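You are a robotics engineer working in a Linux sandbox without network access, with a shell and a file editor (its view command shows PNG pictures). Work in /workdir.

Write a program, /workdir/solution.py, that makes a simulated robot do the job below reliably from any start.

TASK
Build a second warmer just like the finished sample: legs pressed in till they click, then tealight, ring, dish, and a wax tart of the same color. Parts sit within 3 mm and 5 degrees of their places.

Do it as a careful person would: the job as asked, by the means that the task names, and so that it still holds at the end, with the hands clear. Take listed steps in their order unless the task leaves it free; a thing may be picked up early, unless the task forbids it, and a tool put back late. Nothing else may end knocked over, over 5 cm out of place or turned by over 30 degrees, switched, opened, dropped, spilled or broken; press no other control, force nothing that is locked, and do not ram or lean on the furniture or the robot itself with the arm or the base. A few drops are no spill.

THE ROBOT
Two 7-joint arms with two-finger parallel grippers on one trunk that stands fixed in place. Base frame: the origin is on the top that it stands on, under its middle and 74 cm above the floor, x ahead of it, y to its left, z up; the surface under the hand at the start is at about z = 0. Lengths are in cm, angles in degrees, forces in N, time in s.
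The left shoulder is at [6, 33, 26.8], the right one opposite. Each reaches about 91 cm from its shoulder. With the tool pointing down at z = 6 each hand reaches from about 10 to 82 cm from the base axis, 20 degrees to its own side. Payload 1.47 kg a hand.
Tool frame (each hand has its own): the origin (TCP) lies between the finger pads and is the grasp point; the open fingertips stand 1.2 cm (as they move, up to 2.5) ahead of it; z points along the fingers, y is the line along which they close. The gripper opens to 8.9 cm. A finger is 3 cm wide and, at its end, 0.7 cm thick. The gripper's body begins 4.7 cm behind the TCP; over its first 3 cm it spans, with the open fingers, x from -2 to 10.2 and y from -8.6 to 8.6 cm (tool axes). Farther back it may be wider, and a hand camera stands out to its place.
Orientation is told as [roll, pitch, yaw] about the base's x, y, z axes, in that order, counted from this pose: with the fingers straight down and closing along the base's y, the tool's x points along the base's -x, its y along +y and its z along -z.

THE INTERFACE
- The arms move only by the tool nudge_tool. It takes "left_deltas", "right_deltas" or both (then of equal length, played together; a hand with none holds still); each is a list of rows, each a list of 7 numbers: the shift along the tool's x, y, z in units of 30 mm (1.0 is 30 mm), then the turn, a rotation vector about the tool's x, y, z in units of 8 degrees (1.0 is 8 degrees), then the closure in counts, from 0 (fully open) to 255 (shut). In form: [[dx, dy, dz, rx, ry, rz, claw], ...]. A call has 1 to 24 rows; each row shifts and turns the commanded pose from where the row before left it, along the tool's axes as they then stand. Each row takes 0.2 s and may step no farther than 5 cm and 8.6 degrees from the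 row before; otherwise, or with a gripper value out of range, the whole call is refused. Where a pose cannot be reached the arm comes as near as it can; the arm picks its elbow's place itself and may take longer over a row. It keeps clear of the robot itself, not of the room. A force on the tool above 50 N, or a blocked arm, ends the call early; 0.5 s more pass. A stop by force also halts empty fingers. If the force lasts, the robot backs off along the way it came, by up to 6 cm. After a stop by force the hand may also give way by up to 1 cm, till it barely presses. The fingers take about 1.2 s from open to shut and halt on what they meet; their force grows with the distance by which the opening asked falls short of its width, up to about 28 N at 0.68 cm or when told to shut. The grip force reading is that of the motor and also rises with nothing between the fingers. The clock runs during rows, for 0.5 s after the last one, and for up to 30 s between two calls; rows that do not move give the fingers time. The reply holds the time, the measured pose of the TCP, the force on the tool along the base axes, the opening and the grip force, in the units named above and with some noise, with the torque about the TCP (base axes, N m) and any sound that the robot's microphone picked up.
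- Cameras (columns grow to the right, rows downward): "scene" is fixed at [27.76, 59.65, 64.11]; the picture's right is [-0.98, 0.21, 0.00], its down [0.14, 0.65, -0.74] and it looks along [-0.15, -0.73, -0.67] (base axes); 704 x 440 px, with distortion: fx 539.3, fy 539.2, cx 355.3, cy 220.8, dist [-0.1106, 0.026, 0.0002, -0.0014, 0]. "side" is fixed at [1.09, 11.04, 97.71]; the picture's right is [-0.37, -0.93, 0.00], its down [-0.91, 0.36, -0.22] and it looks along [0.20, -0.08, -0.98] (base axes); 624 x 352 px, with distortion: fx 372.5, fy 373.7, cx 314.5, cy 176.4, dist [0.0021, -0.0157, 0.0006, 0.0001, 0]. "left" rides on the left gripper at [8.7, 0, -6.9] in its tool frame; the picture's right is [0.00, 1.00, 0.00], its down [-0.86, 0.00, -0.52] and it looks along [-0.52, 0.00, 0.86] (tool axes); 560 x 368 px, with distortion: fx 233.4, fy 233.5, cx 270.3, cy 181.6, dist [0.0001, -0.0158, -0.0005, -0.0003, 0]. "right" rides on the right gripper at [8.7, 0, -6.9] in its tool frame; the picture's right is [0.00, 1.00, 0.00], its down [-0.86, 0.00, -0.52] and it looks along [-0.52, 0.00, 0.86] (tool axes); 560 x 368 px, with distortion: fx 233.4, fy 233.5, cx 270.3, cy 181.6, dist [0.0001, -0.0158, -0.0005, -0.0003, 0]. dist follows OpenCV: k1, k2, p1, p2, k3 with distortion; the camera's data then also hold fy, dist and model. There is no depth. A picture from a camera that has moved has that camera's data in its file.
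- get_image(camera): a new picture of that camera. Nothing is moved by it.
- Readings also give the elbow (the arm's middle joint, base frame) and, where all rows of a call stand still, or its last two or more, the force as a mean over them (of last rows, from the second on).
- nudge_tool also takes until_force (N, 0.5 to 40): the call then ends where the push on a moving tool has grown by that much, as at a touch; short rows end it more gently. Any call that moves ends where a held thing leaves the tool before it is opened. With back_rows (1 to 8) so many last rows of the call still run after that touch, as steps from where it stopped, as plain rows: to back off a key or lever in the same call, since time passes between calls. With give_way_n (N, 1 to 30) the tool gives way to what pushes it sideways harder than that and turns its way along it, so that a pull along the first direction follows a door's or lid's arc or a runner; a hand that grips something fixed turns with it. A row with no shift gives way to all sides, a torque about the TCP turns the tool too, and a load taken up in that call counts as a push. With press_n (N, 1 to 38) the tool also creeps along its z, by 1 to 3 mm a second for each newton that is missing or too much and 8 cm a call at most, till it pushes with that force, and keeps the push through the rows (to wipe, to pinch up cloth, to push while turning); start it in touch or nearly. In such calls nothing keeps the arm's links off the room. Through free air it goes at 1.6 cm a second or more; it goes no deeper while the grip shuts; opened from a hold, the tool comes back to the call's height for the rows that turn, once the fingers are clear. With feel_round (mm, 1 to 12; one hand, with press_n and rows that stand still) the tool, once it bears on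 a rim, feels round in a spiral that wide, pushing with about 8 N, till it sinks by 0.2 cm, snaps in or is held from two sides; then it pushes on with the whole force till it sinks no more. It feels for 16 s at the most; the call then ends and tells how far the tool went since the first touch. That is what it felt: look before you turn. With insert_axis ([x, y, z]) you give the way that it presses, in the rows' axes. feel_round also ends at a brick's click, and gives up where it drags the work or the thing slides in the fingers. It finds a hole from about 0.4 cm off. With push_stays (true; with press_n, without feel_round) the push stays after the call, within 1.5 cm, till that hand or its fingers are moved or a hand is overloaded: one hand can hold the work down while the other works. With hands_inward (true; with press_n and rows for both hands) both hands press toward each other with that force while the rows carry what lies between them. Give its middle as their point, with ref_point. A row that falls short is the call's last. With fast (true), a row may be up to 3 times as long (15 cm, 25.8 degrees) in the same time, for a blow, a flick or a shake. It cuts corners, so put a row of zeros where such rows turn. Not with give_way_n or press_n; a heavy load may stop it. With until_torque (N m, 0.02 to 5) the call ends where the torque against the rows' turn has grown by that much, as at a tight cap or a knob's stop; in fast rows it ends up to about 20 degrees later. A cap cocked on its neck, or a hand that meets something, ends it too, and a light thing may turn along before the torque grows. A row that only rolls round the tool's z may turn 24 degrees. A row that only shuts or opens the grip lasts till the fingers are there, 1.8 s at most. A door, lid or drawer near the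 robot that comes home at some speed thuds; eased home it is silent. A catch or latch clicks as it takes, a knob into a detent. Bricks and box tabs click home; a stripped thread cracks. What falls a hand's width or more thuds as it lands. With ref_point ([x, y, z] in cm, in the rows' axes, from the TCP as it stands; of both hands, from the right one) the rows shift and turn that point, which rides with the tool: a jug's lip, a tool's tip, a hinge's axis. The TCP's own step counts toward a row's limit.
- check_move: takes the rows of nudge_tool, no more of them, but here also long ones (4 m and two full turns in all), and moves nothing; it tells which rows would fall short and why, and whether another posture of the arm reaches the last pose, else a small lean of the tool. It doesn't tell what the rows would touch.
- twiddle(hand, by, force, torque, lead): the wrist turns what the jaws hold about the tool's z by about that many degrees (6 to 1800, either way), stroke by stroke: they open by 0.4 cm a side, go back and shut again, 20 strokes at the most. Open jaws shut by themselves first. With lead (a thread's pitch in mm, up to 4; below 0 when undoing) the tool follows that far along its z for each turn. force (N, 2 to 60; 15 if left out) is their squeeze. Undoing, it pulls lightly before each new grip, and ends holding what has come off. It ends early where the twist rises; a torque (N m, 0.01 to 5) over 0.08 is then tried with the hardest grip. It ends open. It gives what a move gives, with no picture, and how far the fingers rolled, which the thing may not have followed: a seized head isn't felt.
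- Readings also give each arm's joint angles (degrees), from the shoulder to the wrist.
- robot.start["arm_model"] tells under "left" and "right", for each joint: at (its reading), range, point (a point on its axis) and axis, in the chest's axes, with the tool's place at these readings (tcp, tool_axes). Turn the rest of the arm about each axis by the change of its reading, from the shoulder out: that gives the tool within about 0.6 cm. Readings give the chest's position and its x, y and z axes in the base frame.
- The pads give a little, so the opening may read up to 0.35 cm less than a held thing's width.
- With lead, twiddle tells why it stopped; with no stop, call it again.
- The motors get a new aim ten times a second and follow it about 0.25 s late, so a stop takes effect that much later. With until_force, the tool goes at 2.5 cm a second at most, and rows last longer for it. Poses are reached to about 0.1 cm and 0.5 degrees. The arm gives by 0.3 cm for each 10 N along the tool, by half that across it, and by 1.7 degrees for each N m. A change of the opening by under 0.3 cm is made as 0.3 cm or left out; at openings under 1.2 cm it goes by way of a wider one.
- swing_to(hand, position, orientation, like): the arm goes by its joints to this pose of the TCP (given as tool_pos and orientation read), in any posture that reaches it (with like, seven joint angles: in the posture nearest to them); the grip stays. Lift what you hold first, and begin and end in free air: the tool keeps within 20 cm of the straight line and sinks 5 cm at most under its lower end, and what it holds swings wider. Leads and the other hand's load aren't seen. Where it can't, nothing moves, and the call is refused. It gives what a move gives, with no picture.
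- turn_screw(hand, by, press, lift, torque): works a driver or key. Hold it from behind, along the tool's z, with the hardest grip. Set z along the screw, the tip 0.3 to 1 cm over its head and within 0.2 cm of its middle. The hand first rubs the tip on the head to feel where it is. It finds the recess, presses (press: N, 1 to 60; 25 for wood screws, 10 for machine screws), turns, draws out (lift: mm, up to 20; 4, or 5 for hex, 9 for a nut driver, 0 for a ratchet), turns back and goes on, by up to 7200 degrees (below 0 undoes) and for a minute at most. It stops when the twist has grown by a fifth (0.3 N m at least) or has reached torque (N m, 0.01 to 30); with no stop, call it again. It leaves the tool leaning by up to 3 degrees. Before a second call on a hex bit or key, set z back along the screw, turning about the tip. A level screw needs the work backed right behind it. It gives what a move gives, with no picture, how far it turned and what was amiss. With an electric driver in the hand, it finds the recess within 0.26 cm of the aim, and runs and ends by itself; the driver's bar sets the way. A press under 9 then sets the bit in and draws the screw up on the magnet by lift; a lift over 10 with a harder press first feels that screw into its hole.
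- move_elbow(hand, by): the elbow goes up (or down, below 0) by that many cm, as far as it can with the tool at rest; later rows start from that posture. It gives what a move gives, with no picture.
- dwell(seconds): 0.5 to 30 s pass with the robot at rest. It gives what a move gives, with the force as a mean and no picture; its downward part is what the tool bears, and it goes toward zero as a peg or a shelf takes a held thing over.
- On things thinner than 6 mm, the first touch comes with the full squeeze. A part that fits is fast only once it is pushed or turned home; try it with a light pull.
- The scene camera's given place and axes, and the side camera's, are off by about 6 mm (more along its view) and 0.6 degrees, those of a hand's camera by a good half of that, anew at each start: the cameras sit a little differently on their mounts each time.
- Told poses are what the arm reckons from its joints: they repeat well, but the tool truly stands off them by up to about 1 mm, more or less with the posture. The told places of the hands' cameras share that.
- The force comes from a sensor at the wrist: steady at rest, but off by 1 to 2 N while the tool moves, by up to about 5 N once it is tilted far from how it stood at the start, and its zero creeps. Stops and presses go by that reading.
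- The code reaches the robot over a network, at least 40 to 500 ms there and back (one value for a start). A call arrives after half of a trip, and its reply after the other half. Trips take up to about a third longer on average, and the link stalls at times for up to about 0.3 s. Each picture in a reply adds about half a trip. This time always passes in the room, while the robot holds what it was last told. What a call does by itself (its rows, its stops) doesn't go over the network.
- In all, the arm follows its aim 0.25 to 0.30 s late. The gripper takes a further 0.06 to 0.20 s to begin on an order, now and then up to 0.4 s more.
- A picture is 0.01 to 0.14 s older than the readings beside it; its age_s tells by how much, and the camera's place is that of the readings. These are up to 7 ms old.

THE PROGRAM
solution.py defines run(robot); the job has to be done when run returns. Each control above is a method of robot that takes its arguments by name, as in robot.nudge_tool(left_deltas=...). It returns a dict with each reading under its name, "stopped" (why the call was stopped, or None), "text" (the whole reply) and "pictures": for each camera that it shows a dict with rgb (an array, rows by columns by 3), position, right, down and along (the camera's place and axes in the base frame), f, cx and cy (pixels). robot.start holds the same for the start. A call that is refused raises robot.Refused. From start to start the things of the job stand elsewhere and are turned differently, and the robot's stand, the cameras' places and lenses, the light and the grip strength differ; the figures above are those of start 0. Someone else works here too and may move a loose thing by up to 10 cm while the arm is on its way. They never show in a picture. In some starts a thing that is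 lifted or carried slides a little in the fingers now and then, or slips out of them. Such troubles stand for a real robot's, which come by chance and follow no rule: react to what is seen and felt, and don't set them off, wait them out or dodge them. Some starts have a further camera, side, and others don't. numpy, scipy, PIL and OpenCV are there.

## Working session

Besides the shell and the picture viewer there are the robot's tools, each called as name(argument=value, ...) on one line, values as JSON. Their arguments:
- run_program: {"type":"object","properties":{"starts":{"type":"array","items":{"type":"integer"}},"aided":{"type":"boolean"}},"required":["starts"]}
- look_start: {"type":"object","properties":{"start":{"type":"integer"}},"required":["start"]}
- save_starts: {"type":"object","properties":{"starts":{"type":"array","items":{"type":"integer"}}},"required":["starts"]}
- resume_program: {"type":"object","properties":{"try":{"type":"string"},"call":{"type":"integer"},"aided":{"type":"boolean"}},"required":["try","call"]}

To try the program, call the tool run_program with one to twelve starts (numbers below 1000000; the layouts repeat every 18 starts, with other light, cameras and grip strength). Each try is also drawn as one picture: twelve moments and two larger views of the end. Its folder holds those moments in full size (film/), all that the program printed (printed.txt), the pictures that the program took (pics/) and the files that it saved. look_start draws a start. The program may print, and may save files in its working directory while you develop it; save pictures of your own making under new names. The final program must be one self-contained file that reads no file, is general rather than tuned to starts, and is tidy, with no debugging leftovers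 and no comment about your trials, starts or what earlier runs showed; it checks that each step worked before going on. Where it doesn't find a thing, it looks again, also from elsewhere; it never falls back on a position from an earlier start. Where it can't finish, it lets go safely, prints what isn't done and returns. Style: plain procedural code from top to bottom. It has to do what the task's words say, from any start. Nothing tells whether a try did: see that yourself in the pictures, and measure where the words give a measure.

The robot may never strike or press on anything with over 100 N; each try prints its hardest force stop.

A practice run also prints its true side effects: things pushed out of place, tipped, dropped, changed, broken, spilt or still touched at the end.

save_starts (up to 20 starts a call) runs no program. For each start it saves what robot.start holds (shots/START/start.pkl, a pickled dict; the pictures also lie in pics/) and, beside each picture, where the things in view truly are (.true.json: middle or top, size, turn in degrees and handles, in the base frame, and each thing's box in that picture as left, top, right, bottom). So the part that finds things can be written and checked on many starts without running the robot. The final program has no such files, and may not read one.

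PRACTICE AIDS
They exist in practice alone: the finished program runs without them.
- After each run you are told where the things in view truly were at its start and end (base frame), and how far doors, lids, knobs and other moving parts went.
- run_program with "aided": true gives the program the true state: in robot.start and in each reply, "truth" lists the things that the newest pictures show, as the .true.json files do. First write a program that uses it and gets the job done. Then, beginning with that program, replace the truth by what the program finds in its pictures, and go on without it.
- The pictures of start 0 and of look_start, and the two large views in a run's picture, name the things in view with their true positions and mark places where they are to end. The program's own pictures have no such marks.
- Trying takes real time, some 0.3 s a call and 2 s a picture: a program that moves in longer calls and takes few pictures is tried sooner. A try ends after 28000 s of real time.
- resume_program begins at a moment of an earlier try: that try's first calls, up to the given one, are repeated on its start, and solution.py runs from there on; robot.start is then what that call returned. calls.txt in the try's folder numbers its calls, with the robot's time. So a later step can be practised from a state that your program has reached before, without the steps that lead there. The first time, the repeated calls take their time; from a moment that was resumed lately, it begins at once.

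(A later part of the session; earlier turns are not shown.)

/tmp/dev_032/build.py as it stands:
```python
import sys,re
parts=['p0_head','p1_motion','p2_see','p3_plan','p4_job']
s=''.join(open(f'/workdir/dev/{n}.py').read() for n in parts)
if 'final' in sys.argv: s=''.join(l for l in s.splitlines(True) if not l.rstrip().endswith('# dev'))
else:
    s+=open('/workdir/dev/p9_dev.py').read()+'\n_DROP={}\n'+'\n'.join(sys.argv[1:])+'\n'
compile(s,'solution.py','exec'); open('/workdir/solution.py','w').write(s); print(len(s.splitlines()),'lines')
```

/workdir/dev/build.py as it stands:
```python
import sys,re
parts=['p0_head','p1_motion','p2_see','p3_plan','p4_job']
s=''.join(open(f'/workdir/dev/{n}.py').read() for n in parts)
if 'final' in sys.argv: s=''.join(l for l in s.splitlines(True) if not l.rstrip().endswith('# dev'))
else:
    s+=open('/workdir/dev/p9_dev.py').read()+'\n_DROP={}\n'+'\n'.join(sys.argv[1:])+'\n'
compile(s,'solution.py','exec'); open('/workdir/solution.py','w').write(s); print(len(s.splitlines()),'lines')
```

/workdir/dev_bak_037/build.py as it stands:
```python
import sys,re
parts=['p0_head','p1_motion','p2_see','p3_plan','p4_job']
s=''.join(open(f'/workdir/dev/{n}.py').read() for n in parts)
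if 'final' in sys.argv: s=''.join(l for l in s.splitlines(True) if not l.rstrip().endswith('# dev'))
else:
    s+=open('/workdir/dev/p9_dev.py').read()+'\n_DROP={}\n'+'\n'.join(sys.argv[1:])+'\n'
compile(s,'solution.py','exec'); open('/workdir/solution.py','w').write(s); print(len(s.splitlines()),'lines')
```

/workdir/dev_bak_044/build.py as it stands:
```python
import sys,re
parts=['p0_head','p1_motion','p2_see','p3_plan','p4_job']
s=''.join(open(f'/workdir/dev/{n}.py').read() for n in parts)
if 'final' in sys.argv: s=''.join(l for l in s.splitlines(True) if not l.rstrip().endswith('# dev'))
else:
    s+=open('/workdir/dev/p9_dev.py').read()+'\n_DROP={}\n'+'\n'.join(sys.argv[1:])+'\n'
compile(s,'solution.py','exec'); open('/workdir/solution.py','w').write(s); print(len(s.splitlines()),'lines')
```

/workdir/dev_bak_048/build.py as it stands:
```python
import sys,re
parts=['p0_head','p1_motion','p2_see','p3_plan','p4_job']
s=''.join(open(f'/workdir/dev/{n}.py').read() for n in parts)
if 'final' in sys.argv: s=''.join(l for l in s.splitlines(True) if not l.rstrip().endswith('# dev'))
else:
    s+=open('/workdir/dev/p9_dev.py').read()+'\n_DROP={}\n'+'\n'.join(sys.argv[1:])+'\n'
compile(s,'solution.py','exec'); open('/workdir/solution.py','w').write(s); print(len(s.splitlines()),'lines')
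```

```bash
cd /workdir; cat runs/053_start172/log.txt | cut -c1-200; sed -n 1,330p dev/p4_job.py
```

```text
816 #7 survey [44.80 2.90 0.00] [-0.03 0.38] standing 0 base 0.84 [ 23. -28.] leg 0.22 [ 39. -74.] tealight 0.95 [25.  8.] ring 0.88 [ 15. -15.] dish 0.93 [10.  9.] tart 0.95 [19. 19.] 
828 #8 work 0.87 [22.91 -28.39 0.03] 114.32 
834 #9 recognize tealight 0.90 [25.24 7.99 0.00] 
855 #9 grip tealight right cost 6.31 yaw -45.00 lean 0.00 crowd 0.01 at [0.40 -0.00 3.57] True 
856 #10 pregrasp tealight 0.91 [25.25 7.90 0.00] 
881 #10 elbow [-19.3, -32.99, 42.5]  
881 #11 load tealight 0.89 [-0.03 0.05 -0.08] in tool [-0.37 0.02 3.69] [22.88 -28.34 13.08] 
881 #11 work 0.94 [22.87 -28.43 0.01] 114.17 
893 #11 feel tealight 0 0 left 0.65 True off [0.12 -0.10] 
900 #11 feel tealight 0.13 0 left 0.25 True off [-0.02 -0.02] 
908 #12 work 0.91 [22.81 -28.44 0.03] 114.06 
908 #12 seated tealight 0.54 [0.07 0.00 0.01] 2.23 [22.89 -28.44 1.69] 
919 #12 PRINT The warmer is built. 
919 #12 cpu 7.97 


# ---------------------------------------------------------------- finding the things

def survey():
    """Look over the whole table with both hands, each time from other places, and note where things seem to be."""
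    shift = (0, 1, -1)[now.surveys % 3]
    now.surveys += 1
    pictures = []
    for hand in HANDS:
        for x, y, yaw in SURVEY_VIEWS:
            position = np.array([x + 3 * shift, (y - 4 * shift) * SIDE[hand], 38.0])
            if go_to(hand, (position, tool_axes((yaw + 12 * shift) * SIDE[hand], 25))):
                pictures.append(look(hand))
    if not pictures:
        raise Setback("the hands could not look over the table")
    now.overview = pictures
    samples = [position for _, position in spot("sample", pictures) if not now.filled or gap(position, now.base[0]) > 9]
    if not samples:
        raise Setback("the sample was not found")
    now.sample = samples[0]
    now.wax = wax_color(now.overview, now.sample + 15 * UP) if now.wax is None else now.wax
    if now.wax is None:
        raise Setback("the color of the sample's tart could not be told")
    found = {name: loose_spots(name, now.overview) for name in ("base", "fallen leg", *PARTS)}
    if not found["base"] and not now.base:
        raise Setback("the base was not found")
    now.standing = [position for score, position in found["leg"] if score > 0.3]
    found["leg"] += [(0.3 * score, position) for score, position in found.pop("fallen leg")]
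    now.sightings = {name: likeliest(name, spots) for name, spots in found.items()}
    now.base = now.base or (now.sightings["base"][0], np.eye(3))
    now.bulk = map_bulky_things(now.overview, [now.sample, now.base[0], *now.sightings["base"][:1], *ROBOT_FEET])
    note("survey", now.sample, now.wax, "standing", len(now.standing), *[f"{k} {found[k][0][0]:.2f} {found[k][0][1][:2].round()}" for k in found if found[k] and k != "sample"])  # dev


def likeliest(name, spots):
    """The few best of these places; those that were searched in vain count less, those near a drop more."""
    def worth(spot):
        score, position = spot
        score *= 0.4 ** sum(kind == name and gap(position, other) < 5 for kind, other in now.searched)
        return score * (1 + 2 * any(kind == name and gap(position, other) < 25 for kind, other in now.drops))

    return [position for _, position in sorted(spots, key=worth, reverse=True)[:4]]


def forget(kind, position):
    now.sightings[kind] = [other for other in now.sightings[kind] if gap(other, position) > 2.5]


def expect(kind, position):
    """Make this the first place at which a part of this kind is looked for."""
    forget(kind, position)
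    now.sightings[kind].insert(0, position * [1, 1, 0])


def is_loose(position, name):
    """Whether a thing seen here is on its own, rather than a part of the sample, the robot or the work."""
    in_work = name != "base" and now.filled and gap(position, now.base[0]) < 5
    in_robot = name != "fallen leg" and min(gap(position, foot) for foot in ROBOT_FEET) < 6.5
    return gap(position, now.sample) > 6.5 and not in_work and not in_robot


def was_dropped(kind):
    return any(other == kind for other, _ in now.drops)


def loose_spots(name, pictures, middle=(35, 0), reach=100):
    """Like spot, for things that are on their own."""
    looks = "dropped tealight" if name == "tealight" and was_dropped(name) else name
    return [(score, position) for score, position in spot(looks, pictures, middle, reach) if is_loose(position, name)]


def moved_edges(edges, offset):
    return [edge._replace(at=tuple(np.add(edge.at, offset))) for edge in edges]


def work_edges(with_dish=True):
    """The edges of the warmer as far as it is built, from the bottom up."""
    gone = [HOLES[hole] for hole in now.filled]
    edges = [edge for edge in EDGES["base"] if edge.at not in gone]
    if "tealight" in now.placed:
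        edges = edges[:2] + moved_edges(EDGES["tealight"], PARTS["tealight"].seat * UP)
    for hole in gone:
        edges += moved_edges(EDGES["leg"], hole + PARTS["leg"].seat * UP)
    if "ring" in now.placed:
        edges += [Edge(((4.5, 9.6), (4.5, 10.4)), "blue", 1, FAR, solid=True), Edge(((4.5, 10.4),), "light", 0, NEAR)]
        edges += [Edge(((0.33, 10.4),), "light", -1, at=hole, weight=2.0) for hole in HOLES]
        edges += [Edge(((2.5, 10.4),), "light", 0)] * ("dish" not in now.placed)
    if "dish" in now.placed and with_dish:
        edges += moved_edges(EDGES["dish"], PARTS["dish"].seat * UP)
    return edges


def measure_work(picture):
    """Measure the warmer near where it stood before, and tell whether it was there."""
    quality, pose = fit(work_edges(), [picture], [(now.base[0] * [1, 1, 0], now.base[1])], (0.5, 0.5, 0.1, 0, 0, 3))
    note("work", quality, pose[0], bearing(pose[1][:, 0]) % 120, truth="base")  # dev
    now.lost = quality < 0.42
    now.base = now.base if now.lost else pose
    return not now.lost


def find_work():
    """Find the base, with all that is on it, wherever it stands now."""
    hands = [hand for hand in HANDS if not now.load or hand != now.load.hand]
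    for attempt, view_cost in enumerate((effort, at_wind(90), effort, at_wind(270))):
        for position in [now.base[0]] + now.sightings["base"][:2] * (attempt > 1):
            picture = look_at(position + 3 * UP, 26 + 4 * attempt, hands, view_cost)
            if measure_work(picture):
                return
            for _, guess in loose_spots("base", [picture], position, 14)[:2]:
                quality, pose = fit_any_turn(work_edges(), [picture], [(guess, np.eye(3))], (1, 1, 0.3, 0, 0, 10))
                note("find work", quality, pose[0], bearing(pose[1][:, 0]) % 120, truth="base")  # dev
                if quality > 0.55:
                    now.base, now.lost = pose, False
                    return
        if attempt:
            survey()
    raise Setback("the base was not found")


def calibrate(hand):
    """Learn how the camera truly sits on the hand, from the base seen at four turns of the wrist."""
    pictures = [look_at(now.base[0] + 2.4 * UP, distance, [hand], at_wind(wind))
                for wind, distance in ((50, 17), (135, 24), (225, 17), (310, 24))]
    flat = now.base[0] * [1, 1, 0], now.base[1]
    quality, pose = refine(EDGES["base"], pictures, flat, (1, 1, 0, 0, 0, 10), 22, calibrate=True)
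    note("calibrate", hand, quality, now.mount[hand], pose[0], truth="base")  # dev
    if quality < 0.75:
        now.mount[hand], now.lost = np.zeros(6), True
        raise Setback("the views of the base do not agree")
    now.base = pose
    now.calibrated.add(hand)


def get_ready():
    if not now.base:
        survey()
    if now.lost:
        find_work()
    for hand in HANDS[::-1]:
        if hand not in now.calibrated:
            calibrate(hand)


def tilt_of(pose):
    return float(np.degrees(np.arccos(np.clip(pose[1][2, 2], -1, 1))))


def is_upright(pose):
    return tilt_of(pose) < 37


def is_lying(pose):
    return 37 <= tilt_of(pose) < 143


def resting(kind, tilt):
    """The pose of a part that rests on the table at the origin, with its top tipped this far toward -x."""
    part, axes = PARTS[kind], turn("y", -tilt)
    return (part.radius if 45 < tilt < 135 else part.height / 2) * UP - part.height / 2 * axes[:, 2], axes


def middle_of(kind, pose):
    return place(pose, PARTS[kind].height / 2 * UP)


def leeway(kind, pose):
    """How freely a loose part's pose may be fitted: most parts stand flat on the table."""
    if kind == "ring" or pose[0][2] > 1.5 or not is_upright(pose):
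        return 0.5, 0.5, 0.2, 2, 2, 3
    return 0.5, 0.5, 0, 0, 0, 0


def spots_near(kind, picture, near):
    return sorted(loose_spots(kind, [picture], near, 13), key=lambda entry: gap(entry[1], near) / 40 - entry[0])


def recognize(kind, picture, near):
    """The pose of a loose part in the picture, within reach of a position, or None."""
    for _, position in spots_near(kind, picture, near)[:3]:
        if kind == "ring":
            guesses = [(position + height * UP, np.eye(3)) for height in (0, 1)]
            guesses += [(position + 0.6 * UP, spin(0.15 * heading(way))) for way in range(0, 360, 45)]
            quality, pose = fit_any_turn(EDGES[kind], [picture], guesses, (1, 1, 0.6, 5, 5, 10))
        else:
            guess = position + (1.3 if kind == "leg" else 0) * UP, np.eye(3)
            quality, pose = fit(EDGES[kind], [picture], [guess], (1, 1, 0, 0, 0, 0))
        note("recognize", kind, quality, pose[0], truth=kind)  # dev
        if quality > (0.65 if kind == "leg" else 0.5):
            return pose
    return None


def recognize_dropped(kind, picture, near):
    """The pose of a part that may have landed any way up, or None, and pictures from all round it."""
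    rests = [resting(kind, tilt) for tilt in LANDINGS[kind]]
    landings = [(rest, angle) for rest in rests for angle in range(0, 360, 30 if is_lying(rest) else 360)]
    for position in [position for score, position in spots_near(kind, picture, near) if score > 0.2][:2]:
        pictures = [look_at(position + UP, 19, HANDS, from_side(position, heading(way))) for way in (0, 120, 240)]
        fits = [refine(DROPPED_EDGES[kind], pictures, chain((middle, turn("z", angle)), rest),
                       (1, 1, 0.1, 0, 0, 15) if is_lying(rest) else (1, 1, 0, 0, 0, 0), 10)
                for _, middle in loose_spots(kind, pictures, position, 4)[:1] for rest, angle in landings]
        quality, pose = max(fits, key=lambda result: result[0], default=(0, None))
        note("dropped", kind, quality, "rival", max([q for q, p in fits if p[1][:, 2] @ pose[1][:, 2] < 0.8], default=0), pose and tilt_of(pose), pose and pose[1][:, 2], pose and middle_of(kind, pose))  # dev
        if pose and quality > (0.35 if is_lying(pose) else 0.45):
            return pose, pictures
    return None, [picture]


def leg_stands_at(picture, pose):
    quality, seen = fit(EDGES["leg"], [without_standing_legs(picture)], [pose], (0.2, 0.2, 0.2, 3, 3, 0), 5)
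    note("leg stands", quality, seen[0] - pose[0], pose[0])  # dev
    return quality > 0.6 and gap(seen[0], pose[0]) < 0.4


def without_standing_legs(picture):
    """A copy of the picture in which the legs that stand in the block, the base and the sample are blanked out."""
    picture = SimpleNamespace(**{**vars(picture), "clear": picture.clear.copy()})
    for position in [leg * [1, 1, 0] for leg in now.standing] + [place(now.base, HOLES[hole]) for hole in now.filled]:
        cover(picture, cylinder(0.9, 2, 11) + position)
    cover(picture, cylinder(4.5, 5, 14) + now.sample)
    return picture


def recognize_fallen_leg(picture, near):
    """The pose of a leg that lies near this position, or None, and pictures from both its sides."""
    bar = brass_bar(without_standing_legs(picture), near, 16)
    if bar is None:
        return None, [picture]
    middle, side = bar.mean(0), unit(np.cross(bar[1] - bar[0], UP))
    pictures = [without_standing_legs(look_at(middle, 20, HANDS, from_side(middle, way))) for way in (side, -side)]
    bars = [brass_bar(picture, middle, 10) for picture in pictures]
    axes = [(bar.mean(0), unit(bar[1] - bar[0])) for bar in bars if bar is not None]
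    if len(axes) == 2:
        axes.append(cross_bars(pictures, bars))
    guesses = [lying(middle - 4.3 * way, way) for middle, direction in axes for way in (direction, -direction)]
    fits = [refine(EDGES["leg"], pictures, guess, (1, 1, 1, 10, 10, 10), 8) for guess in guesses]
    quality, pose = max(fits, key=lambda result: result[0], default=(0, None))
    note("fallen", *[round(q, 2) for q, _ in fits], pose and pose[1][:, 2], pose and place(pose, 4.6 * UP), truth=pose and "lying")  # dev
    return lying(pose[0], pose[1][:, 2]) if quality > 0.55 and not is_upright(pose) else None, pictures


def recognize_leg(picture, near, surveyed):
    """The same for any leg.  One that has dropped into a hole of the base stays there, to be pressed home."""
    for hole in set(range(3)) - set(now.filled) if gap(near, now.base[0]) < 15 else ():
        if leg_stands_at(picture, seat_pose("leg", hole)):
            now.filled.append(hole)
            now.clicked = False
            raise Setback("the leg has dropped into a hole of the base")
    others = [leg for leg in now.standing if gap(leg, near) > 1]
    if len(now.filled) + len(now.standing) < 3 and len(others) == len(now.standing):
        if now.vacated and leg_stands_at(picture, now.vacated):
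            now.standing.append(now.vacated[0])
            return now.vacated, [picture]
        pose, pictures = recognize_fallen_leg(picture, near)
        if pose:
            return pose, pictures
    pose = recognize("leg", picture, near)
    if surveyed and not pose:
        now.standing = others
    block_moved = pose and not surveyed and all(gap(leg, pose[0]) > 1.8 for leg in now.standing)
    return None if block_moved else pose, [picture]


def find_part(kind):
    """Look at a loose part from near; where it is gone, look again from farther, then everywhere.
    Gives its pose and the pictures of it."""
    for attempt in range(3):
        if attempt:
            find_work()
            survey()
        for position, distance in product(now.sightings[kind][:1 + attempt], (22, 34)):
            picture = look_at(position + PARTS[kind].height / 2 * UP, distance)
            forget(kind, position)
            if kind == "leg":
                pose, pictures = recognize_leg(picture, position, attempt > 0)
            elif kind in DROPPED_EDGES and was_dropped(kind):
                pose, pictures = recognize_dropped(kind, picture, position)
            else:
                pose, pictures = recognize(kind, picture, position), [picture]
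            if pose:
                expect(kind, middle_of(kind, pose))
                return pose, pictures
            now.searched.append((kind, position))
    raise Setback(f"the {kind} was not found")


# ---------------------------------------------------------------- choosing grips

def held_pose(kind, lean, side=1, twist=0):
    """Where an upright part is to sit in the tool frame.  Its x axis points to the camera's side;
    the ring is held by its wall, on either side and at a twist from midway between two holes."""
    part, axes = PARTS[kind], tool_axes(180, lean)
    tips = max(part.height - part.depth, 0.12 + 1.6 * abs(np.sin(np.radians(lean)))) * UP
    if kind == "ring":
        tips[1] = 3.25 * side
    elif kind == "leg":
        tips[0] = 1.5 * np.sin(np.radians(lean))
    else:
        tips[0] = 0.6 * np.sign(lean) if lean else 0.4 * (kind != "tart")
    held = inverse((tips - tip_length(part.width) * axes[:, 2], axes))
    return chain(held, (0 * UP, turn("z", 30 * side + twist))) if kind == "ring" else held


def fallen_hold(along, lean, yaw=0):
    """The same for a leg that lies on the table: it is taken this far from its foot, with the hand
    leaning toward its pin (above 0) or its foot, and with the camera toward its foot (yaw 0) or its pin."""
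    axes = turn("y", lean) @ tool_axes(yaw)
    tips = (along - 1.5 * np.cos(np.radians(lean)) * np.clip(lean / 25, -1, 1)) * heading(0)
    tool = off_the_table((tips - tip_length(PARTS["leg"].width) * axes[:, 2], axes), PARTS["leg"].width)
    return chain(inverse(tool), lying(0.68 * UP, heading(0)))


def tipped_hold(kind, tilt, lean):
    """The same for any other part that has tipped over.  A hand that leans far enough takes it
    in a corner of the pads, and can then give it a quarter turn toward upright."""
    axes = tool_axes(180 * (lean > 0), lean)
    corner = -1.6 * np.sign(lean), 0, tip_length(PARTS[kind].width)
    return chain(inverse((0.12 * UP - axes @ corner, axes)), resting(kind, tilt))


def grips(kind, pose):
    """The ways to take a part that is at this pose, as (cost, held pose, whether it is firm, tool poses)."""
    if kind == "leg" and not is_upright(pose):
        firm = product((2.8, 4.0, 5.2, 6.2, 7.2), (-50, -35, -18, 0, 18, 35, 45, 55))
        for (along, lean), yaw in product([*firm, *END_GRIPS], (0, 180)):
            held, cost = fallen_hold(along, lean, yaw), abs(along - 5.5) / 3 + min(abs(lean), abs(lean - 55)) / 25
            yield cost, held, (along, lean) not in END_GRIPS, [off_the_table(chain(pose, inverse(held)), 2.3)]
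        return
```

```bash
cd /workdir; sed -n 330,700p dev/p4_job.py
```

```text
        return
    if not is_upright(pose):
        leans = (0, 55), (1, 62), (1, -30), (2, -36), (20, 0)
        holds = [(cost, tipped_hold(kind, tilt_of(pose), lean)) for cost, lean in leans]
    elif kind == "ring":
        holds = [(abs(twist) / 40, held_pose(kind, 0, side, twist)) for side in (1, -1) for twist in (0, -30, 30)]
    else:
        holds = [(abs(lean) / 8, held_pose(kind, lean)) for lean in (0, 15, -15, 30, -30, 42)]
    for cost, held in holds:
        angles = range(0, 360, 360 if is_lying(pose) else 120 if kind == "ring" else 15)
        tools = [chain((pose[0], pose[1] @ turn("z", angle)), inverse(held)) for angle in angles]
        yield cost, held, True, tools
        for tool in tools if kind == "ring" and lean_of(tools[0]) > 4 else ():
            tips = place(tool, tip_length(PARTS[kind].width) * UP)
            level = tips + (tip_length(PARTS[kind].width) - 0.15) * UP, tool_axes(tool_yaw(tool[1]))
            if tips[2] > 1.0:
                yield cost + 6, chain(inverse(level), pose), True, [level]


def lean_of(pose):
    """How far the hand leans at this pose; of a held pose, how far it must lean for the part to be upright."""
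    return 180 - tilt_of(pose)


def seats(kind, held):
    """The ways to put a part that is held like this in its place, as (cost, hole, turn on the base)."""
    if lean_of(held) > {"leg": 60, "dish": 20}.get(kind, 8) or (kind == "leg" and inverse(held)[0][2] < 5.5):
        return []
    if kind == "leg":
        return [(0, hole, angle) for hole in range(3) if hole not in now.filled for angle in range(0, 360, 15)]
    if kind == "tart":
        return [(0, None, angle) for angle in range(0, 360, 15)]
    return [(2 * (angle % 120 > 0), None, angle) for angle in range(0, 360, 60 if kind == "dish" else 120)]


def seat_pose(kind, hole=None, angle=0):
    offset = PARTS[kind].seat * UP + (0 if hole is None else HOLES[hole])
    return chain(now.base, (offset, turn("z", angle)))


def seat_choices(hand, kind, held):
    """The seats that this hand might reach, as (cost, hand, hole, turn, tool pose)."""
    part, choices = PARTS[kind], []
    balls = obstacles(None if kind == "leg" else now.base[0])
    for cost, hole, angle in seats(kind, held):
        tool = chain(seat_pose(kind, hole, angle), inverse(held))
        cost += hazard(hand, tool, part.width + 1.5, balls) + strain(hand, raised(tool, part.hover))
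        choices.append((cost + abs(wrist_wind(hand, tool) - 180) / 200, hand, hole, angle, tool))
    return choices


def seat_cost(hand, kind, held):
    return min((choice[0] for choice in seat_choices(hand, kind, held)), default=np.inf)


def can_seat(hand, kind, held):
    """Ask the robot whether this hand could bring a part that is held like this to its seat."""
    make_room(hand)
    return any(checked_route(hand, raised(tool, PARTS[kind].hover), [raised(tool, -0.8)])
               for *_, tool in shortlist(seat_choices(hand, kind, held), 12))


def spare_places(hand, kind, held):
    """Bare places where this hand could set the part down for a better grip, like seat_choices.
    The last resort is the place that it came from."""
    part, balls = PARTS[kind], obstacles()
    choices = [(40, hand, None, None, chain(now.load.source, inverse(held)))]
    if kind == "leg":
        rest, better = lying(np.array([-4.6, 0, 0.68]), heading(0)), fallen_hold(6.2, 55)
    else:
        tilt = next((tilt for tilt in (0, 90) if lean_of(chain(resting(kind, tilt), inverse(held))) < 66), 180)
        rest, better = resting(kind, tilt), tipped_hold(kind, tilt, 55) if tilt else held_pose(kind, 0)
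    last_hold = better if kind == "leg" else held_pose(kind, 0)
    takers = {other: min(seat_cost(other, kind, last_hold) + 6 * now.misses.count(other), 20) for other in HANDS}
    room = np.vstack([circle(radius, 0.5)[::3] for radius in np.arange(1, max(part.radius, -rest[0][0]) + 4)])
    for x, y in product(range(22, 52, 4), range(-44, 45, 4)):
        position = np.array([x, y, 0.0])
        distance, crowding = gap(position, now.base[0]), 30 * clutter(now.overview, room + position).mean()
        if distance < 13 or crowding > 6:
            continue
        crowding += 2 * sum(gap(position, spare) < 6 for spare in now.spares)
        poses = [chain((position, turn("z", angle)), rest) for angle in range(0, 360, 45)]
        onward = [min(takers[other] + approach_hazard(other, chain(pose, inverse(better)), part.gape, balls)
                      for other in HANDS) for pose in poses]
        for pose, again in zip(poses, onward if is_lying(rest) else [min(onward)] * len(poses)):
            tool = off_the_table(chain(pose, inverse(held)), part.gape)
            cost = crowding + distance / 30 + min(again, 25) + hazard(hand, tool, part.gape, balls)
            choices.append((cost + abs(wrist_wind(hand, tool) - 180) / 200, hand, None, None, tool))
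    return choices


def approach_hazard(hand, tool, width, balls):
    return hazard(hand, tool, width, balls) + hazard(hand, backed(tool, 7.5), width, balls) / 2


def crowding_at(tool, kind, gape, pictures):
    """The cost of what lies on the table where the open fingertips would be."""
    tips = place(tool, [(x, side * (gape / 2 + y), tip_length(gape) - z) for x in np.linspace(-1.9, 1.9, 7)
                        for y, z in ((0, 0), (0.5, 0), (1.1, 0), (1.5, 1.8)) for side in (-1, 1)])
    low = tips[tips[:, 2] < (1.15 if kind == "ring" else 2.7)] * [1, 1, 0] + 0.9 * UP
    if not len(low):
        return 0.0
    return (24 * clutter(pictures + now.overview, low) + 3 * clutter(pictures, low)).sum() / len(tips)


def choose_grip(kind, pose, pictures):
    """Bring a hand near the part, for the best grip that is in reach, if any: one that also leads
    to the seat, else one to set the part down from, else one to drag it clear with."""
    gape, balls, choices = PARTS[kind].gape, obstacles(without=pose[0]), []
    if kind == "leg" and not is_upright(pose):
        gape, balls = 2.3, tight_obstacles()
    for (cost, held, firm, tools), hand in product(grips(kind, pose), HANDS):
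        onward = seat_cost(hand, kind, held) if firm else 11
        if firm and (kind != "leg" or not is_upright(pose)):
            onward = min(onward, 7 - cost / 2)
        onward += 4 * now.misses.count(hand)
        for tool in tools if onward < np.inf else ():
            risk = approach_hazard(hand, tool, gape, balls)
            if risk < np.inf:
                risk += crowding_at(tool, kind, gape, pictures) * (1 if is_upright(pose) else 2)
                choices.append((cost + onward + risk + effort(hand, tool), hand, held, tool, firm))
    seatable = {}
    for _, hand, held, tool, firm in shortlist(choices, 40):
        if kind == "leg" and is_upright(pose):
            if (hand, id(held)) not in seatable:
                seatable[hand, id(held)] = can_seat(hand, kind, held)
            if not seatable[hand, id(held)]:
                continue
        if go_to(hand, backed(tool, 7.5), [tool, raised(tool, 4)], gape):
            note("grip", kind, hand, "cost", _, "yaw", tool_yaw(tool[1]), "lean", lean_of(tool), "crowd", crowding_at(tool, kind, gape, pictures), "at", inverse(held)[0], firm)  # dev
            set_opening(hand, gape)
            return hand, held, tool, firm
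    return None


# ---------------------------------------------------------------- handling the parts

def lower(hand, goal, force, slow):
    """Go to the goal, the last part slowly, but stop at a touch.  Gives the way that is left."""
    way = now.aim[hand][0] - goal[0]
    length = np.linalg.norm(way)
    if length < slow + 0.1 or move(hand, [(goal[0] + way * slow / length, goal[1])], 0.6, until_force=force + 1):
        move(hand, [goal], 0.1, until_force=force)
    return float(np.linalg.norm(measured(hand)[0] - goal[0]))


def give_up(hand, tool, text):
    """Note a pose as one that did not work, so that the next try goes another way."""
    now.failures.append((hand, tool))
    raise Setback(text)


def close_on(kind, hand, held, tool):
    """Have a last look at the part, and shut the fingers on it.  Gives its pose."""
    pose = chain(tool, held)
    tipped = kind != "leg" and not is_upright(pose)
    quality, seen = fit((DROPPED_EDGES if tipped else EDGES)[kind], [look(hand)], [pose], leeway(kind, pose))
    note("pregrasp", kind, quality, seen[0], truth=kind)  # dev
    if quality < (0.28 if tipped else 0.45):
        give_up(hand, tool, f"the {kind} is no longer where it was")
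    if is_lying(pose):
        pose = lying(seen[0], seen[1][:, 2])
    else:
        pose = seen if kind == "ring" else (seen[0], pose[1])
    tool = off_the_table(chain(pose, inverse(held)), opening(hand))
    move(hand, [backed(tool, 4.5 if kind == "leg" else 2.5)], 2.0, until_force=6)
    short = np.inf if now.reading["stopped"] else lower(hand, tool, 4, 0.6)
    if short > (0.13 if kind == "ring" and now.reading["stopped"] else 0.3):
        give_up(hand, tool, f"the fingers did not get round the {kind}")
    set_opening(hand, 0)
    return pose


def lift(kind, hand, pose):
    """Check that the fingers hold the part, which is at this pose, and lift it clear."""
    if abs(opening(hand) - PARTS[kind].width) > 0.35:
        give_up(hand, measured(hand), f"the fingers did not close on the {kind}")
    held, tries = chain(inverse(measured(hand)), pose), 1 if kind == "tealight" else 2
    now.load = SimpleNamespace(kind=kind, hand=hand, pose=held, taken=held, source=pose, tries=tries)
    now.on_warmer = False
    if kind == "leg" and is_upright(pose):
        now.standing, now.vacated = [leg for leg in now.standing if gap(leg, pose[0]) > 2], pose
    forget(kind, middle_of(kind, pose))
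    move(hand, [raised(now.aim[hand], 3.0)], 1.5)
    check_load()


def drag_clear(hand, pose, pictures):
    """Slide a lying leg, held by its end, toward where there is most room round it."""
    tool, balls = now.aim[hand], tight_obstacles()

    def cost(way):
        swept = place(pose, np.outer(np.arange(0.5, 9, 0.7), UP))[:, None] + np.outer(np.arange(1, 7, 0.7), way)
        risk = min(hazard(hand, (tool[0] + 4.5 * way, tool[1]), 3.0, balls), 20)
        risk += 60 * max(0, 0.4 - room_around(swept, balls))
        return 20 * clutter(pictures, swept[:, 2:] * [1, 1, 0] + 0.7 * UP).mean() + risk

    way = min((heading(bearing(pose[1][:, 2]) + angle) for angle in range(0, 360, 30)), key=cost)
    move(hand, [(tool[0] + 4.5 * way + 0.1 * UP, tool[1])], 0.5, until_force=6)
    note("drag", way, opening(hand), measured(hand)[0] - tool[0])  # dev
    forget("leg", middle_of("leg", pose))
    expect("leg", middle_of("leg", pose) + measured(hand)[0] - tool[0])
    let_go(hand, 1.5)


def shove_clear(pose, pictures):
    """Push a lying leg along its axis with the side of the shut fingers, and tell whether a hand could."""
    balls, choices = tight_obstacles(), []
    for (end, sign), side, lean, yaw, length in product(((0, 1), (9.2, -1)), (1, -1), (0, 10, 18), (0, 180), (8, 5.5)):
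        way = sign * heading(bearing(pose[1][:, 2]))
        outward = side * np.cross(way, UP)
        axes = turn("z", bearing(outward)) @ turn("y", lean) @ tool_axes(yaw)
        tips = place(pose, end * UP) + 1.35 * outward - 1.7 * way - 0.5 * UP
        tool = off_the_table((tips - tip_length(0) * axes[:, 2], axes), 0)
        ahead = place(pose, (9.2 - end) * UP) + np.outer(np.arange(1, length, 0.7), way)
        behind = tips + np.outer(np.linspace(-1.5, 1.5, 5), outward)
        cost = sum(20 * clutter(pictures + now.overview, points * [1, 1, 0] + 0.7 * UP).mean()
                   for points in (ahead, behind))
        cost += 60 * max(0, 0.4 - room_around(ahead, balls)) + lean / (8 if end else 16) - length
        for hand in HANDS:
            risk = max(approach_hazard(hand, (tool[0] + step * way, axes), 0, balls)
                       for step in np.linspace(0, length, 6))
            choices.append((cost + risk + effort(hand, tool), hand, tool, (tool[0] + length * way, axes)))
    for _, hand, tool, goal in shortlist(choices):
        if go_to(hand, backed(tool, 7.5), [tool, goal, backed(goal, 7.5)], 0):
            set_opening(hand, 0)
            if lower(hand, tool, 3, 3.0) > 0.3:
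                give_up(hand, tool, "the fingers did not get behind the leg")
            move(hand, [goal], 0.4, until_force=5)
            note("shove", hand, "cost", _, "lean", lean_of(tool), goal[0] - tool[0], measured(hand)[0] - tool[0], now.reading[hand + "_ft_force"])  # dev
            forget("leg", middle_of("leg", pose))
            expect("leg", middle_of("leg", pose) + 0.8 * (measured(hand)[0] - tool[0]))
            move(hand, [backed(now.aim[hand], 7.5)], 1.5)
            set_opening(hand, 3.2)
            return True
    return False


def pick_up(kind):
    """Find a loose part and take it.  A leg that lies too near to something is dragged or pushed
    clear first; one that is out of reach has to wait till its neighbor is gone."""
    for _ in range(4):
        if now.lost:
            find_work()
        pose, pictures = find_part(kind)
        middle, grip = middle_of(kind, pose), choose_grip(kind, pose, pictures)
        now.lost = not is_upright(pose) and gap(middle, now.base[0]) < 12
        if grip:
            hand, held, tool, firm = grip
            pose = close_on(kind, hand, held, tool)
            if firm:
                lift(kind, hand, pose)
                return
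            drag_clear(hand, pose, pictures)
        elif kind != "leg" or is_upright(pose) or not shove_clear(pose, pictures):
            neighbors = sorted((leg for leg in now.standing if gap(leg, middle) > 1), key=lambda leg: gap(leg, middle))
            now.sightings["leg"][:0] = neighbors[:1]
            out_of_reach(f"no hand can reach the {kind}")
    raise Setback(f"the {kind} could not be got clear")


def check_load():
    """Where the load is gone from the fingers, note where to look for it."""
    load = now.load
    if load and opening(load.hand) < PARTS[load.kind].width - 0.6:
        now.load, below = None, measured(load.hand)[0]
        expect(load.kind, below)
        now.drops.append((load.kind, below))
        now.on_warmer = load.kind != "leg" and gap(below, now.base[0]) < 8
        raise Setback(f"the {load.kind} slipped out of the fingers")


def carry_to(choices):
    """Carry the load to just over the best of these places that is in reach.  Where none is,
    it may be with less margin, or once the elbow has been raised over the place."""
    hover = PARTS[now.load.kind].hover
    for margin, (_, hand, hole, angle, tool) in product((0.8, 0.2), shortlist(choices)):
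        if go_to(hand, raised(tool, hover), [raised(tool, -margin)]):
            return hole, angle, tool
    for _, hand, hole, angle, tool in shortlist(choices, 4):
        if go_to(hand, raised(tool, hover)):
            raise_elbow(hand)
            note("elbow", now.reading[hand + "_elbow"], shortfall(hand, [raised(tool, -0.2)]))  # dev
            if not shortfall(hand, [raised(tool, -0.2)]):
                return hole, angle, tool
    return None


def line_up(hole, angle):
    """Bring the load exactly over its seat, and give the tool's pose for the seated part."""
    hand, kind = now.load.hand, now.load.kind
    for _ in range(3):
        picture = look(hand)
        tool = chain(seat_pose(kind, hole, angle), inverse(now.load.pose))
        if not measure_work(picture):
            give_up(hand, tool, "the warmer is no longer where it was")
        tool = chain(seat_pose(kind, hole, angle), inverse(now.load.pose))
        off = gap(tool[0], picture.tool[0]) + 5 * np.linalg.norm(spin_between(tool[1], picture.tool[1]))
        move(hand, [raised(tool, PARTS[kind].hover)])
        check_load()
        if off < 0.6:
            return tool
    give_up(hand, tool, f"the {kind} could not be lined up")


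def let_go(hand, wider):
    """Open the fingers a little, and draw the hand up and away."""
    now.load = None
    set_opening(hand, min(opening(hand) + wider, FULL_OPENING))
    move(hand, [backed(now.aim[hand], 1.5)], 0.5)
    move(hand, [raised(backed(now.aim[hand], 3.5), 4.0)])


def feel_in(tool):
    """Lower the load until it rests in its seat; where it meets a rim first, try a little to each side.
    A leg is also in its hole once it sinks well below a rim that it has met."""
    hand, kind = now.load.hand, now.load.kind
    seated = 0.5 if kind == "tealight" else 0.42
    for radius, way in [(0, 0)] + list(product((0.13, 0.26), (0, 180, 90, 270))):
        goal = tool[0] + radius * heading(tool_yaw(tool[1]) + way), tool[1]
        move(hand, [raised(goal, 1.6)], 0.6, until_force=4)
        left = lower(hand, raised(goal, -0.6), 3, 2.2) - 0.6
        note("feel", kind, radius, way, "left", left, bool(now.reading["stopped"]), "off", (measured(hand)[0] - goal[0])[:2])  # dev
        check_load()
        if not now.reading["stopped"] or left > 2:
            break
        if left < seated or now.clicked:
            return
        if kind == "leg":
            seated = max(seated, min(left - 0.5, 0.8))
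        move(hand, [raised(now.aim[hand], 0.8)], 0.4)
    move(hand, [raised(now.aim[hand], PARTS[kind].hover)], 2.0)
    now.load.tries -= 1
    give_up(hand, tool, f"the {kind} did not go into its seat")


def press(hand, deepest):
    """Press straight down until there is a click, then ease off.  The arm bends aside under the
    load, so each step steers it back."""
    start, at_rest = measured(hand), np.array(now.reading[hand + "_ft_force"])
    shift, twist = np.zeros(3), np.zeros(3)
    for _ in range(25):
        (position, axes), force = measured(hand), now.reading[hand + "_ft_force"] - at_rest
        if now.clicked or force[2] > 42 or start[0][2] - position[2] > deepest:
            break
        step = np.r_[(start[0] - position + 0.015 * force)[:2], -0.17]
        swing = 0.7 * spin_between(axes, start[1])
        nudge(hand, step, swing)
        shift, twist = shift + step, twist + swing
    note("press", _, position - start[0], "F", force, now.clicked)  # dev
    nudge(hand, (measured(hand)[0] - start[0]) * UP - shift, -twist)


def withstands_pull(hand, at_rest):
    """Whether the leg in the fingers is home already: a light pull then takes up the weight of the base."""
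    nudge(hand, 0.45 * UP, np.zeros(3))
    pull = at_rest - now.reading[hand + "_ft_force"][2]
    nudge(hand, -0.45 * UP, np.zeros(3))
    note("pull", pull, now.reading[hand + "_ft_force"][2] - at_rest)  # dev
    return pull > 2.5


def press_on_shoulder(hole):
    """Take a leg that stands in its hole by its pin, and press it home with the fingertips."""
    held = (LEG_SHOULDER + 0.45 + tip_length(0.6)) * UP, tool_axes(180)
    choices = []
    for hand, angle in product(HANDS, range(0, 360, 15)):
        tool = chain(seat_pose("leg", hole, angle), inverse(held))
        choices.append((hazard(hand, tool, 3.2, obstacles(without=tool[0])) + effort(hand, tool), hand, angle, tool))
    for _, hand, angle, tool in shortlist(choices):
        if go_to(hand, raised(tool, 4.0), [raised(tool, -1.5)], 3.2):
```

```bash
cd /workdir; sed -n 700,945p dev/p4_job.py
```

```text
        if go_to(hand, raised(tool, 4.0), [raised(tool, -1.5)], 3.2):
            set_opening(hand, 3.2)
            measure_work(look(hand))
            lower(hand, chain(seat_pose("leg", hole, angle), inverse(held)), 3, 1.0)
            at_rest = now.reading[hand + "_ft_force"][2]
            set_opening(hand, 0)
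            has_pin = opening(hand) > 0.25
            note("pin", opening(hand))  # dev
            if has_pin:
                press(hand, 1.0)
                now.clicked = now.clicked or withstands_pull(hand, at_rest)
            let_go(hand, 2.6)
            if not has_pin:
                now.filled.remove(hole)
                expect("leg", now.base[0])
                raise Setback("the leg did not stay in its hole")
            return


def press_leg_in(hole, tool):
    hand = now.load.hand
    feel_in(tool)
    press(hand, 0.45)
    now.filled.append(hole)
    let_go(hand, 2.0)


def set_on_seat(tool):
    """Lower the load onto its seat and let go.  Where the fingers meet the warmer first, as they do
    in the dish, the load is let go from there."""
    hand, kind = now.load.hand, now.load.kind
    short = max(0, FINGER_STOP.get(kind, 0) - lowest_tip(tool, opening(hand)))
    move(hand, [raised(tool, max(12.0 - PARTS[kind].seat, 3.5))], 2.0)
    check_load()
    feel_in(raised(tool, short))
    move(hand, [raised(now.aim[hand], 0.35 if short and kind == "tart" else 0.05)], 0.2)
    now.on_warmer = True
    let_go(hand, 0.35 if kind == "tart" else 0.7)


def set_down():
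    """Put the load on a bare place of the table."""
    hand, kind = now.load.hand, now.load.kind
    choice = carry_to(spare_places(hand, kind, now.load.pose))
    if not choice:
        out_of_reach(f"there is no place to set the {kind} down")
    pose = chain(choice[2], now.load.pose)
    look(hand)
    tool = off_the_table(chain(pose, inverse(now.load.pose)), opening(hand))
    left = lower(hand, raised(tool, -0.2), 3, 1.5)
    note("set down", kind, "left", left, pose[0])  # dev
    check_load()
    if left > 0.7:
        give_up(hand, tool, f"something lies where the {kind} was to be set down")
    expect(kind, middle_of(kind, pose))
    now.spares.append(middle_of(kind, pose))
    if kind == "leg" and is_upright(pose):
        now.standing.append(pose[0])
    let_go(hand, 1.2)


def inspect(kind, view_cost):
    """Look at a part on the warmer: gives how well it was seen, its pose, and whether it sits right."""
    picture = look_at(seat_pose(kind)[0] + PARTS[kind].height * UP, 22, HANDS, view_cost)
    now.placed.append(kind)
    measure_work(picture)
    now.placed.pop()
    seat = seat_pose(kind)
    quality, pose = fit(EDGES[kind], [picture], [seat], (0.3, 0.3, 0.1, 5, 5, 3 * (kind == "ring")))
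    note("seated", kind, quality, pose[0] - seat[0], tilt_of(pose), pose[0], truth=kind)  # dev
    in_place = gap(pose[0], seat[0]) < 0.3 and pose[0][2] < seat[0][2] + 0.35 and tilt_of(pose) < 5
    return quality, pose, quality > 0.45 and (in_place or kind == "tart")


def install_leg(count):
    """Go on until this many legs have clicked home."""
    if len(now.filled) < count:
        hole, _, tool = fetch("leg")
        press_leg_in(hole, tool)
    if not now.clicked:
        press_on_shoulder(now.filled[-1])
    if not now.clicked:
        raise Setback("the leg did not click")


def fetch(kind):
    """Bring a part over its seat, by way of the table where one grip will not do."""
    now.misses = []
    for _ in range(4):
        if not now.load:
            pick_up(kind)
        elif now.lost:
            find_work()
        now.clicked = False
        hand = now.load.hand
        if now.load.tries > 0 and seat_cost(hand, kind, now.load.pose) < np.inf:
            choice = carry_to(seat_choices(hand, kind, now.load.pose))
            if choice:
                return choice[0], choice[1], line_up(*choice[:2])
            now.misses.append(hand)
        set_down()
    out_of_reach(f"the {kind} could not be brought to the warmer")


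def take_back(kind, pose):
    """Take a part that does not sit right off the warmer, with the fingers between the legs."""
    held = held_pose(kind, 0)
    choices = [(cost + effort(hand, tool), hand, angle)
               for hand in HANDS for cost, _, _, angle, tool in seat_choices(hand, kind, held)]
    for _, hand, angle in shortlist(choices):
        axes = pose[1] @ turn("z", angle) if kind == "ring" else seat_pose(kind, None, angle)[1]
        tool = chain((pose[0], axes), inverse(held))
        if go_to(hand, raised(tool, PARTS[kind].hover), [tool]):
            set_opening(hand, PARTS[kind].gape)
            lift(kind, hand, close_on(kind, hand, held, tool))
            return


def install(kind):
    """Put a part on its seat, unless it has dropped there, and look whether it sits right."""
    if not now.on_warmer:
        set_on_seat(fetch(kind)[2])
    for view_cost in (effort, at_wind(90), at_wind(270)):
        quality, pose, sits = inspect(kind, view_cost)
        if sits:
            now.placed.append(kind)
            now.on_warmer = False
            return
        if now.lost:
            find_work()
    if quality > 0.45:
        take_back(kind, pose)
    else:
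        now.on_warmer = False
        now.sightings[kind].append(now.base[0])
    raise Setback(f"the {kind} did not sit right")


def slide_tart(position, way):
    """Slide the tart along the floor of the dish, with the shut fingertips resting on its top."""
    top, balls = position + (PARTS["tart"].height + tip_length(0)) * UP, obstacles(without=position)
    tools = [(hand, (top, tool_axes(yaw))) for hand, yaw in product(HANDS, range(0, 360, 15))]
    choices = [(hazard(hand, tool, 0, balls) + effort(hand, tool), hand, tool) for hand, tool in tools]
    for _, hand, tool in shortlist(choices):
        if go_to(hand, raised(tool, 3.0), [raised(tool, -0.8)]):
            set_opening(hand, 0)
            lower(hand, raised(tool, -0.5), 2, 1.2)
            touched = now.reading["stopped"]
            if touched:
                play(hand, [[0, 0, 0, 0, 0, 0, now.claw[hand]]] * 3, press_n=2.5)
                now.aim[hand] = measured(hand)
                move(hand, [(now.aim[hand][0] + way, now.aim[hand][1])], 0.06, press_n=2.5)
                now.aim[hand] = measured(hand)
            move(hand, [raised(now.aim[hand], 4.0)], 1.0)
            set_opening(hand, 5.0)
            return
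    out_of_reach("no hand can reach the tart")


def center_tart():
    """See to it that the tart stands in the middle, both of the dish and of the whole warmer."""
    for view_cost in (effort, effort, at_wind(90), effort):
        picture = look_at(seat_pose("tart")[0] + PARTS["tart"].height * UP, 18, HANDS, view_cost)
        if not measure_work(picture):
            find_work()
            continue
        now.base = fit(work_edges(with_dish=False), [picture], [now.base], (0.3, 0.3, 0.1, 0, 0, 2))[1]
        (_, dish), (quality, tart) = (fit(EDGES[kind], [picture], [seat_pose(kind)], (0.5, 0.5, 0, 0, 0, 0), 15)
                                      for kind in ("dish", "tart"))
        way = ((now.base[0] + dish[0]) / 2 - tart[0]) * [1, 1, 0]
        note("center", quality, "dish", (dish[0] - now.base[0])[:2], "tart", (tart[0] - now.base[0])[:2], np.linalg.norm(way))  # dev
        if quality > 0.4 and np.linalg.norm(way) < 0.14:
            return
        if quality > 0.4:
            slide_tart(tart[0], way)
    raise Setback("the tart is not in the middle of the dish")


def recover():
    """Come to a state from which the next try can begin."""
    for hand in set(HANDS) - now.parked:
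        now.aim[hand] = measured(hand)
        if not now.load or now.load.hand != hand:
            set_opening(hand, max(opening(hand) + 0.8, 3.2))
        if now.aim[hand][0][2] < 20:
            move(hand, [raised(now.aim[hand], 5.0)], 1.5)
        if now.reading[hand + "_joint angles"][5] < 0:
            unwind(hand)
        elif now.reading[hand + "_elbow"][2] < 32:
            raise_elbow(hand)


def persist(step, *arguments):
    """Do a step, trying again after each setback, and tell whether it was done."""
    for attempt in range(8):
        try:
            if attempt:
                recover()
            check_load()
            step(*arguments)
            return True
        except (Setback, now.robot.Refused) as setback:
            print(f"Setback: {setback}.")
    return False


def put_away():
    """Be rid of the load: on a bare place, or else straight down from where the hand is."""
    hand = now.load.hand
    try:
        set_down()
    except Setback:
        if now.load:
            position, axes = measured(hand)
            now.aim[hand] = position, axes
            lower(hand, off_the_table((position * [1, 1, 0], axes), opening(hand)), 3, 3.0)
            let_go(hand, 1.2)


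def tidy_up():
    recover()
    if now.load:
        put_away()
    for hand in HANDS:
        park(hand)


def run(robot):
    vars(now).update(robot=robot, reading=robot.start, claw=dict.fromkeys(HANDS, 0), parked=set(), calibrated=set(),
                     mount=dict.fromkeys(HANDS, np.zeros(6)), base=None, lost=True, wax=None, surveys=0, failures=[],
                     misses=[], searched=[], drops=[], spares=[], parking=list(PARKING),
                     filled=[], placed=[], vacated=None, load=None, on_warmer=False, clicked=False)
    now.aim = {hand: measured(hand) for hand in HANDS}
    for hand in HANDS:
        move(hand, [raised(now.aim[hand], max(0, 36 - now.aim[hand][0][2]))])
    steps = [("finding the parts", get_ready)] + [(f"leg {count}", install_leg, count) for count in (1, 2, 3)]
    steps += [(kind, install, kind) for kind in ("tealight", "ring", "dish", "tart")]
    steps += [("centering the tart", center_tart)]
    while steps and persist(*steps[0][1:]):
        steps.pop(0)
    persist(tidy_up)
    print("Not done: " + ", ".join(step[0] for step in steps) + "." if steps else "The warmer is built.")
```

```bash
cd /workdir; cp -r dev dev_bak_053; python3 dev/build.py final && awk 'length>120' solution.py | head; grep -n "note(\|# dev\|open(\|pickle\|truth\|import " solution.py; python3 -m pyflakes solution.py 2>&1 | head; grep -n "#" solution.py | grep -v -- "-----" | head -40
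```

```text
1873 lines
6:from collections import namedtuple
7:from contextlib import suppress
8:from itertools import product
9:from types import SimpleNamespace
11:import cv2
12:import numpy as np
13:from scipy import ndimage
14:from scipy.spatial.transform import Rotation
python3.13: No module named pyflakes
16:# The robot
36:# The parts.  A part's pose is that of the middle of its foot; seat is the foot's height in the
37:# finished warmer.  The fingers take it depth below its top, open to gape and then reading width.
38:# From hover above the seat, the camera sees both the held part and the warmer.
55:# How things look from afar.  Each zone is a ring round the thing's axis: its height, inner and
56:# outer radius, a kind of surface, and the shares of that surface that count as wrong and as right.
72:# How things look from near.  An edge is the outline of a profile of (radius, height) turned round
73:# an upright axis.  Inside it the channel is higher (sign 1) or lower (-1) than outside, or either (0).
74:# It may count only on its near or far side, or only when seen from above or below.
92:# The same for parts that have been dropped, and the tilts at which they can come to rest.
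261:    # The joints settle a little off their aim each time, so the aim follows the readings only slowly.
633:        # Seen from nearly end on, a leg that sits a little aside looks as if it had slid up, which it cannot.
```

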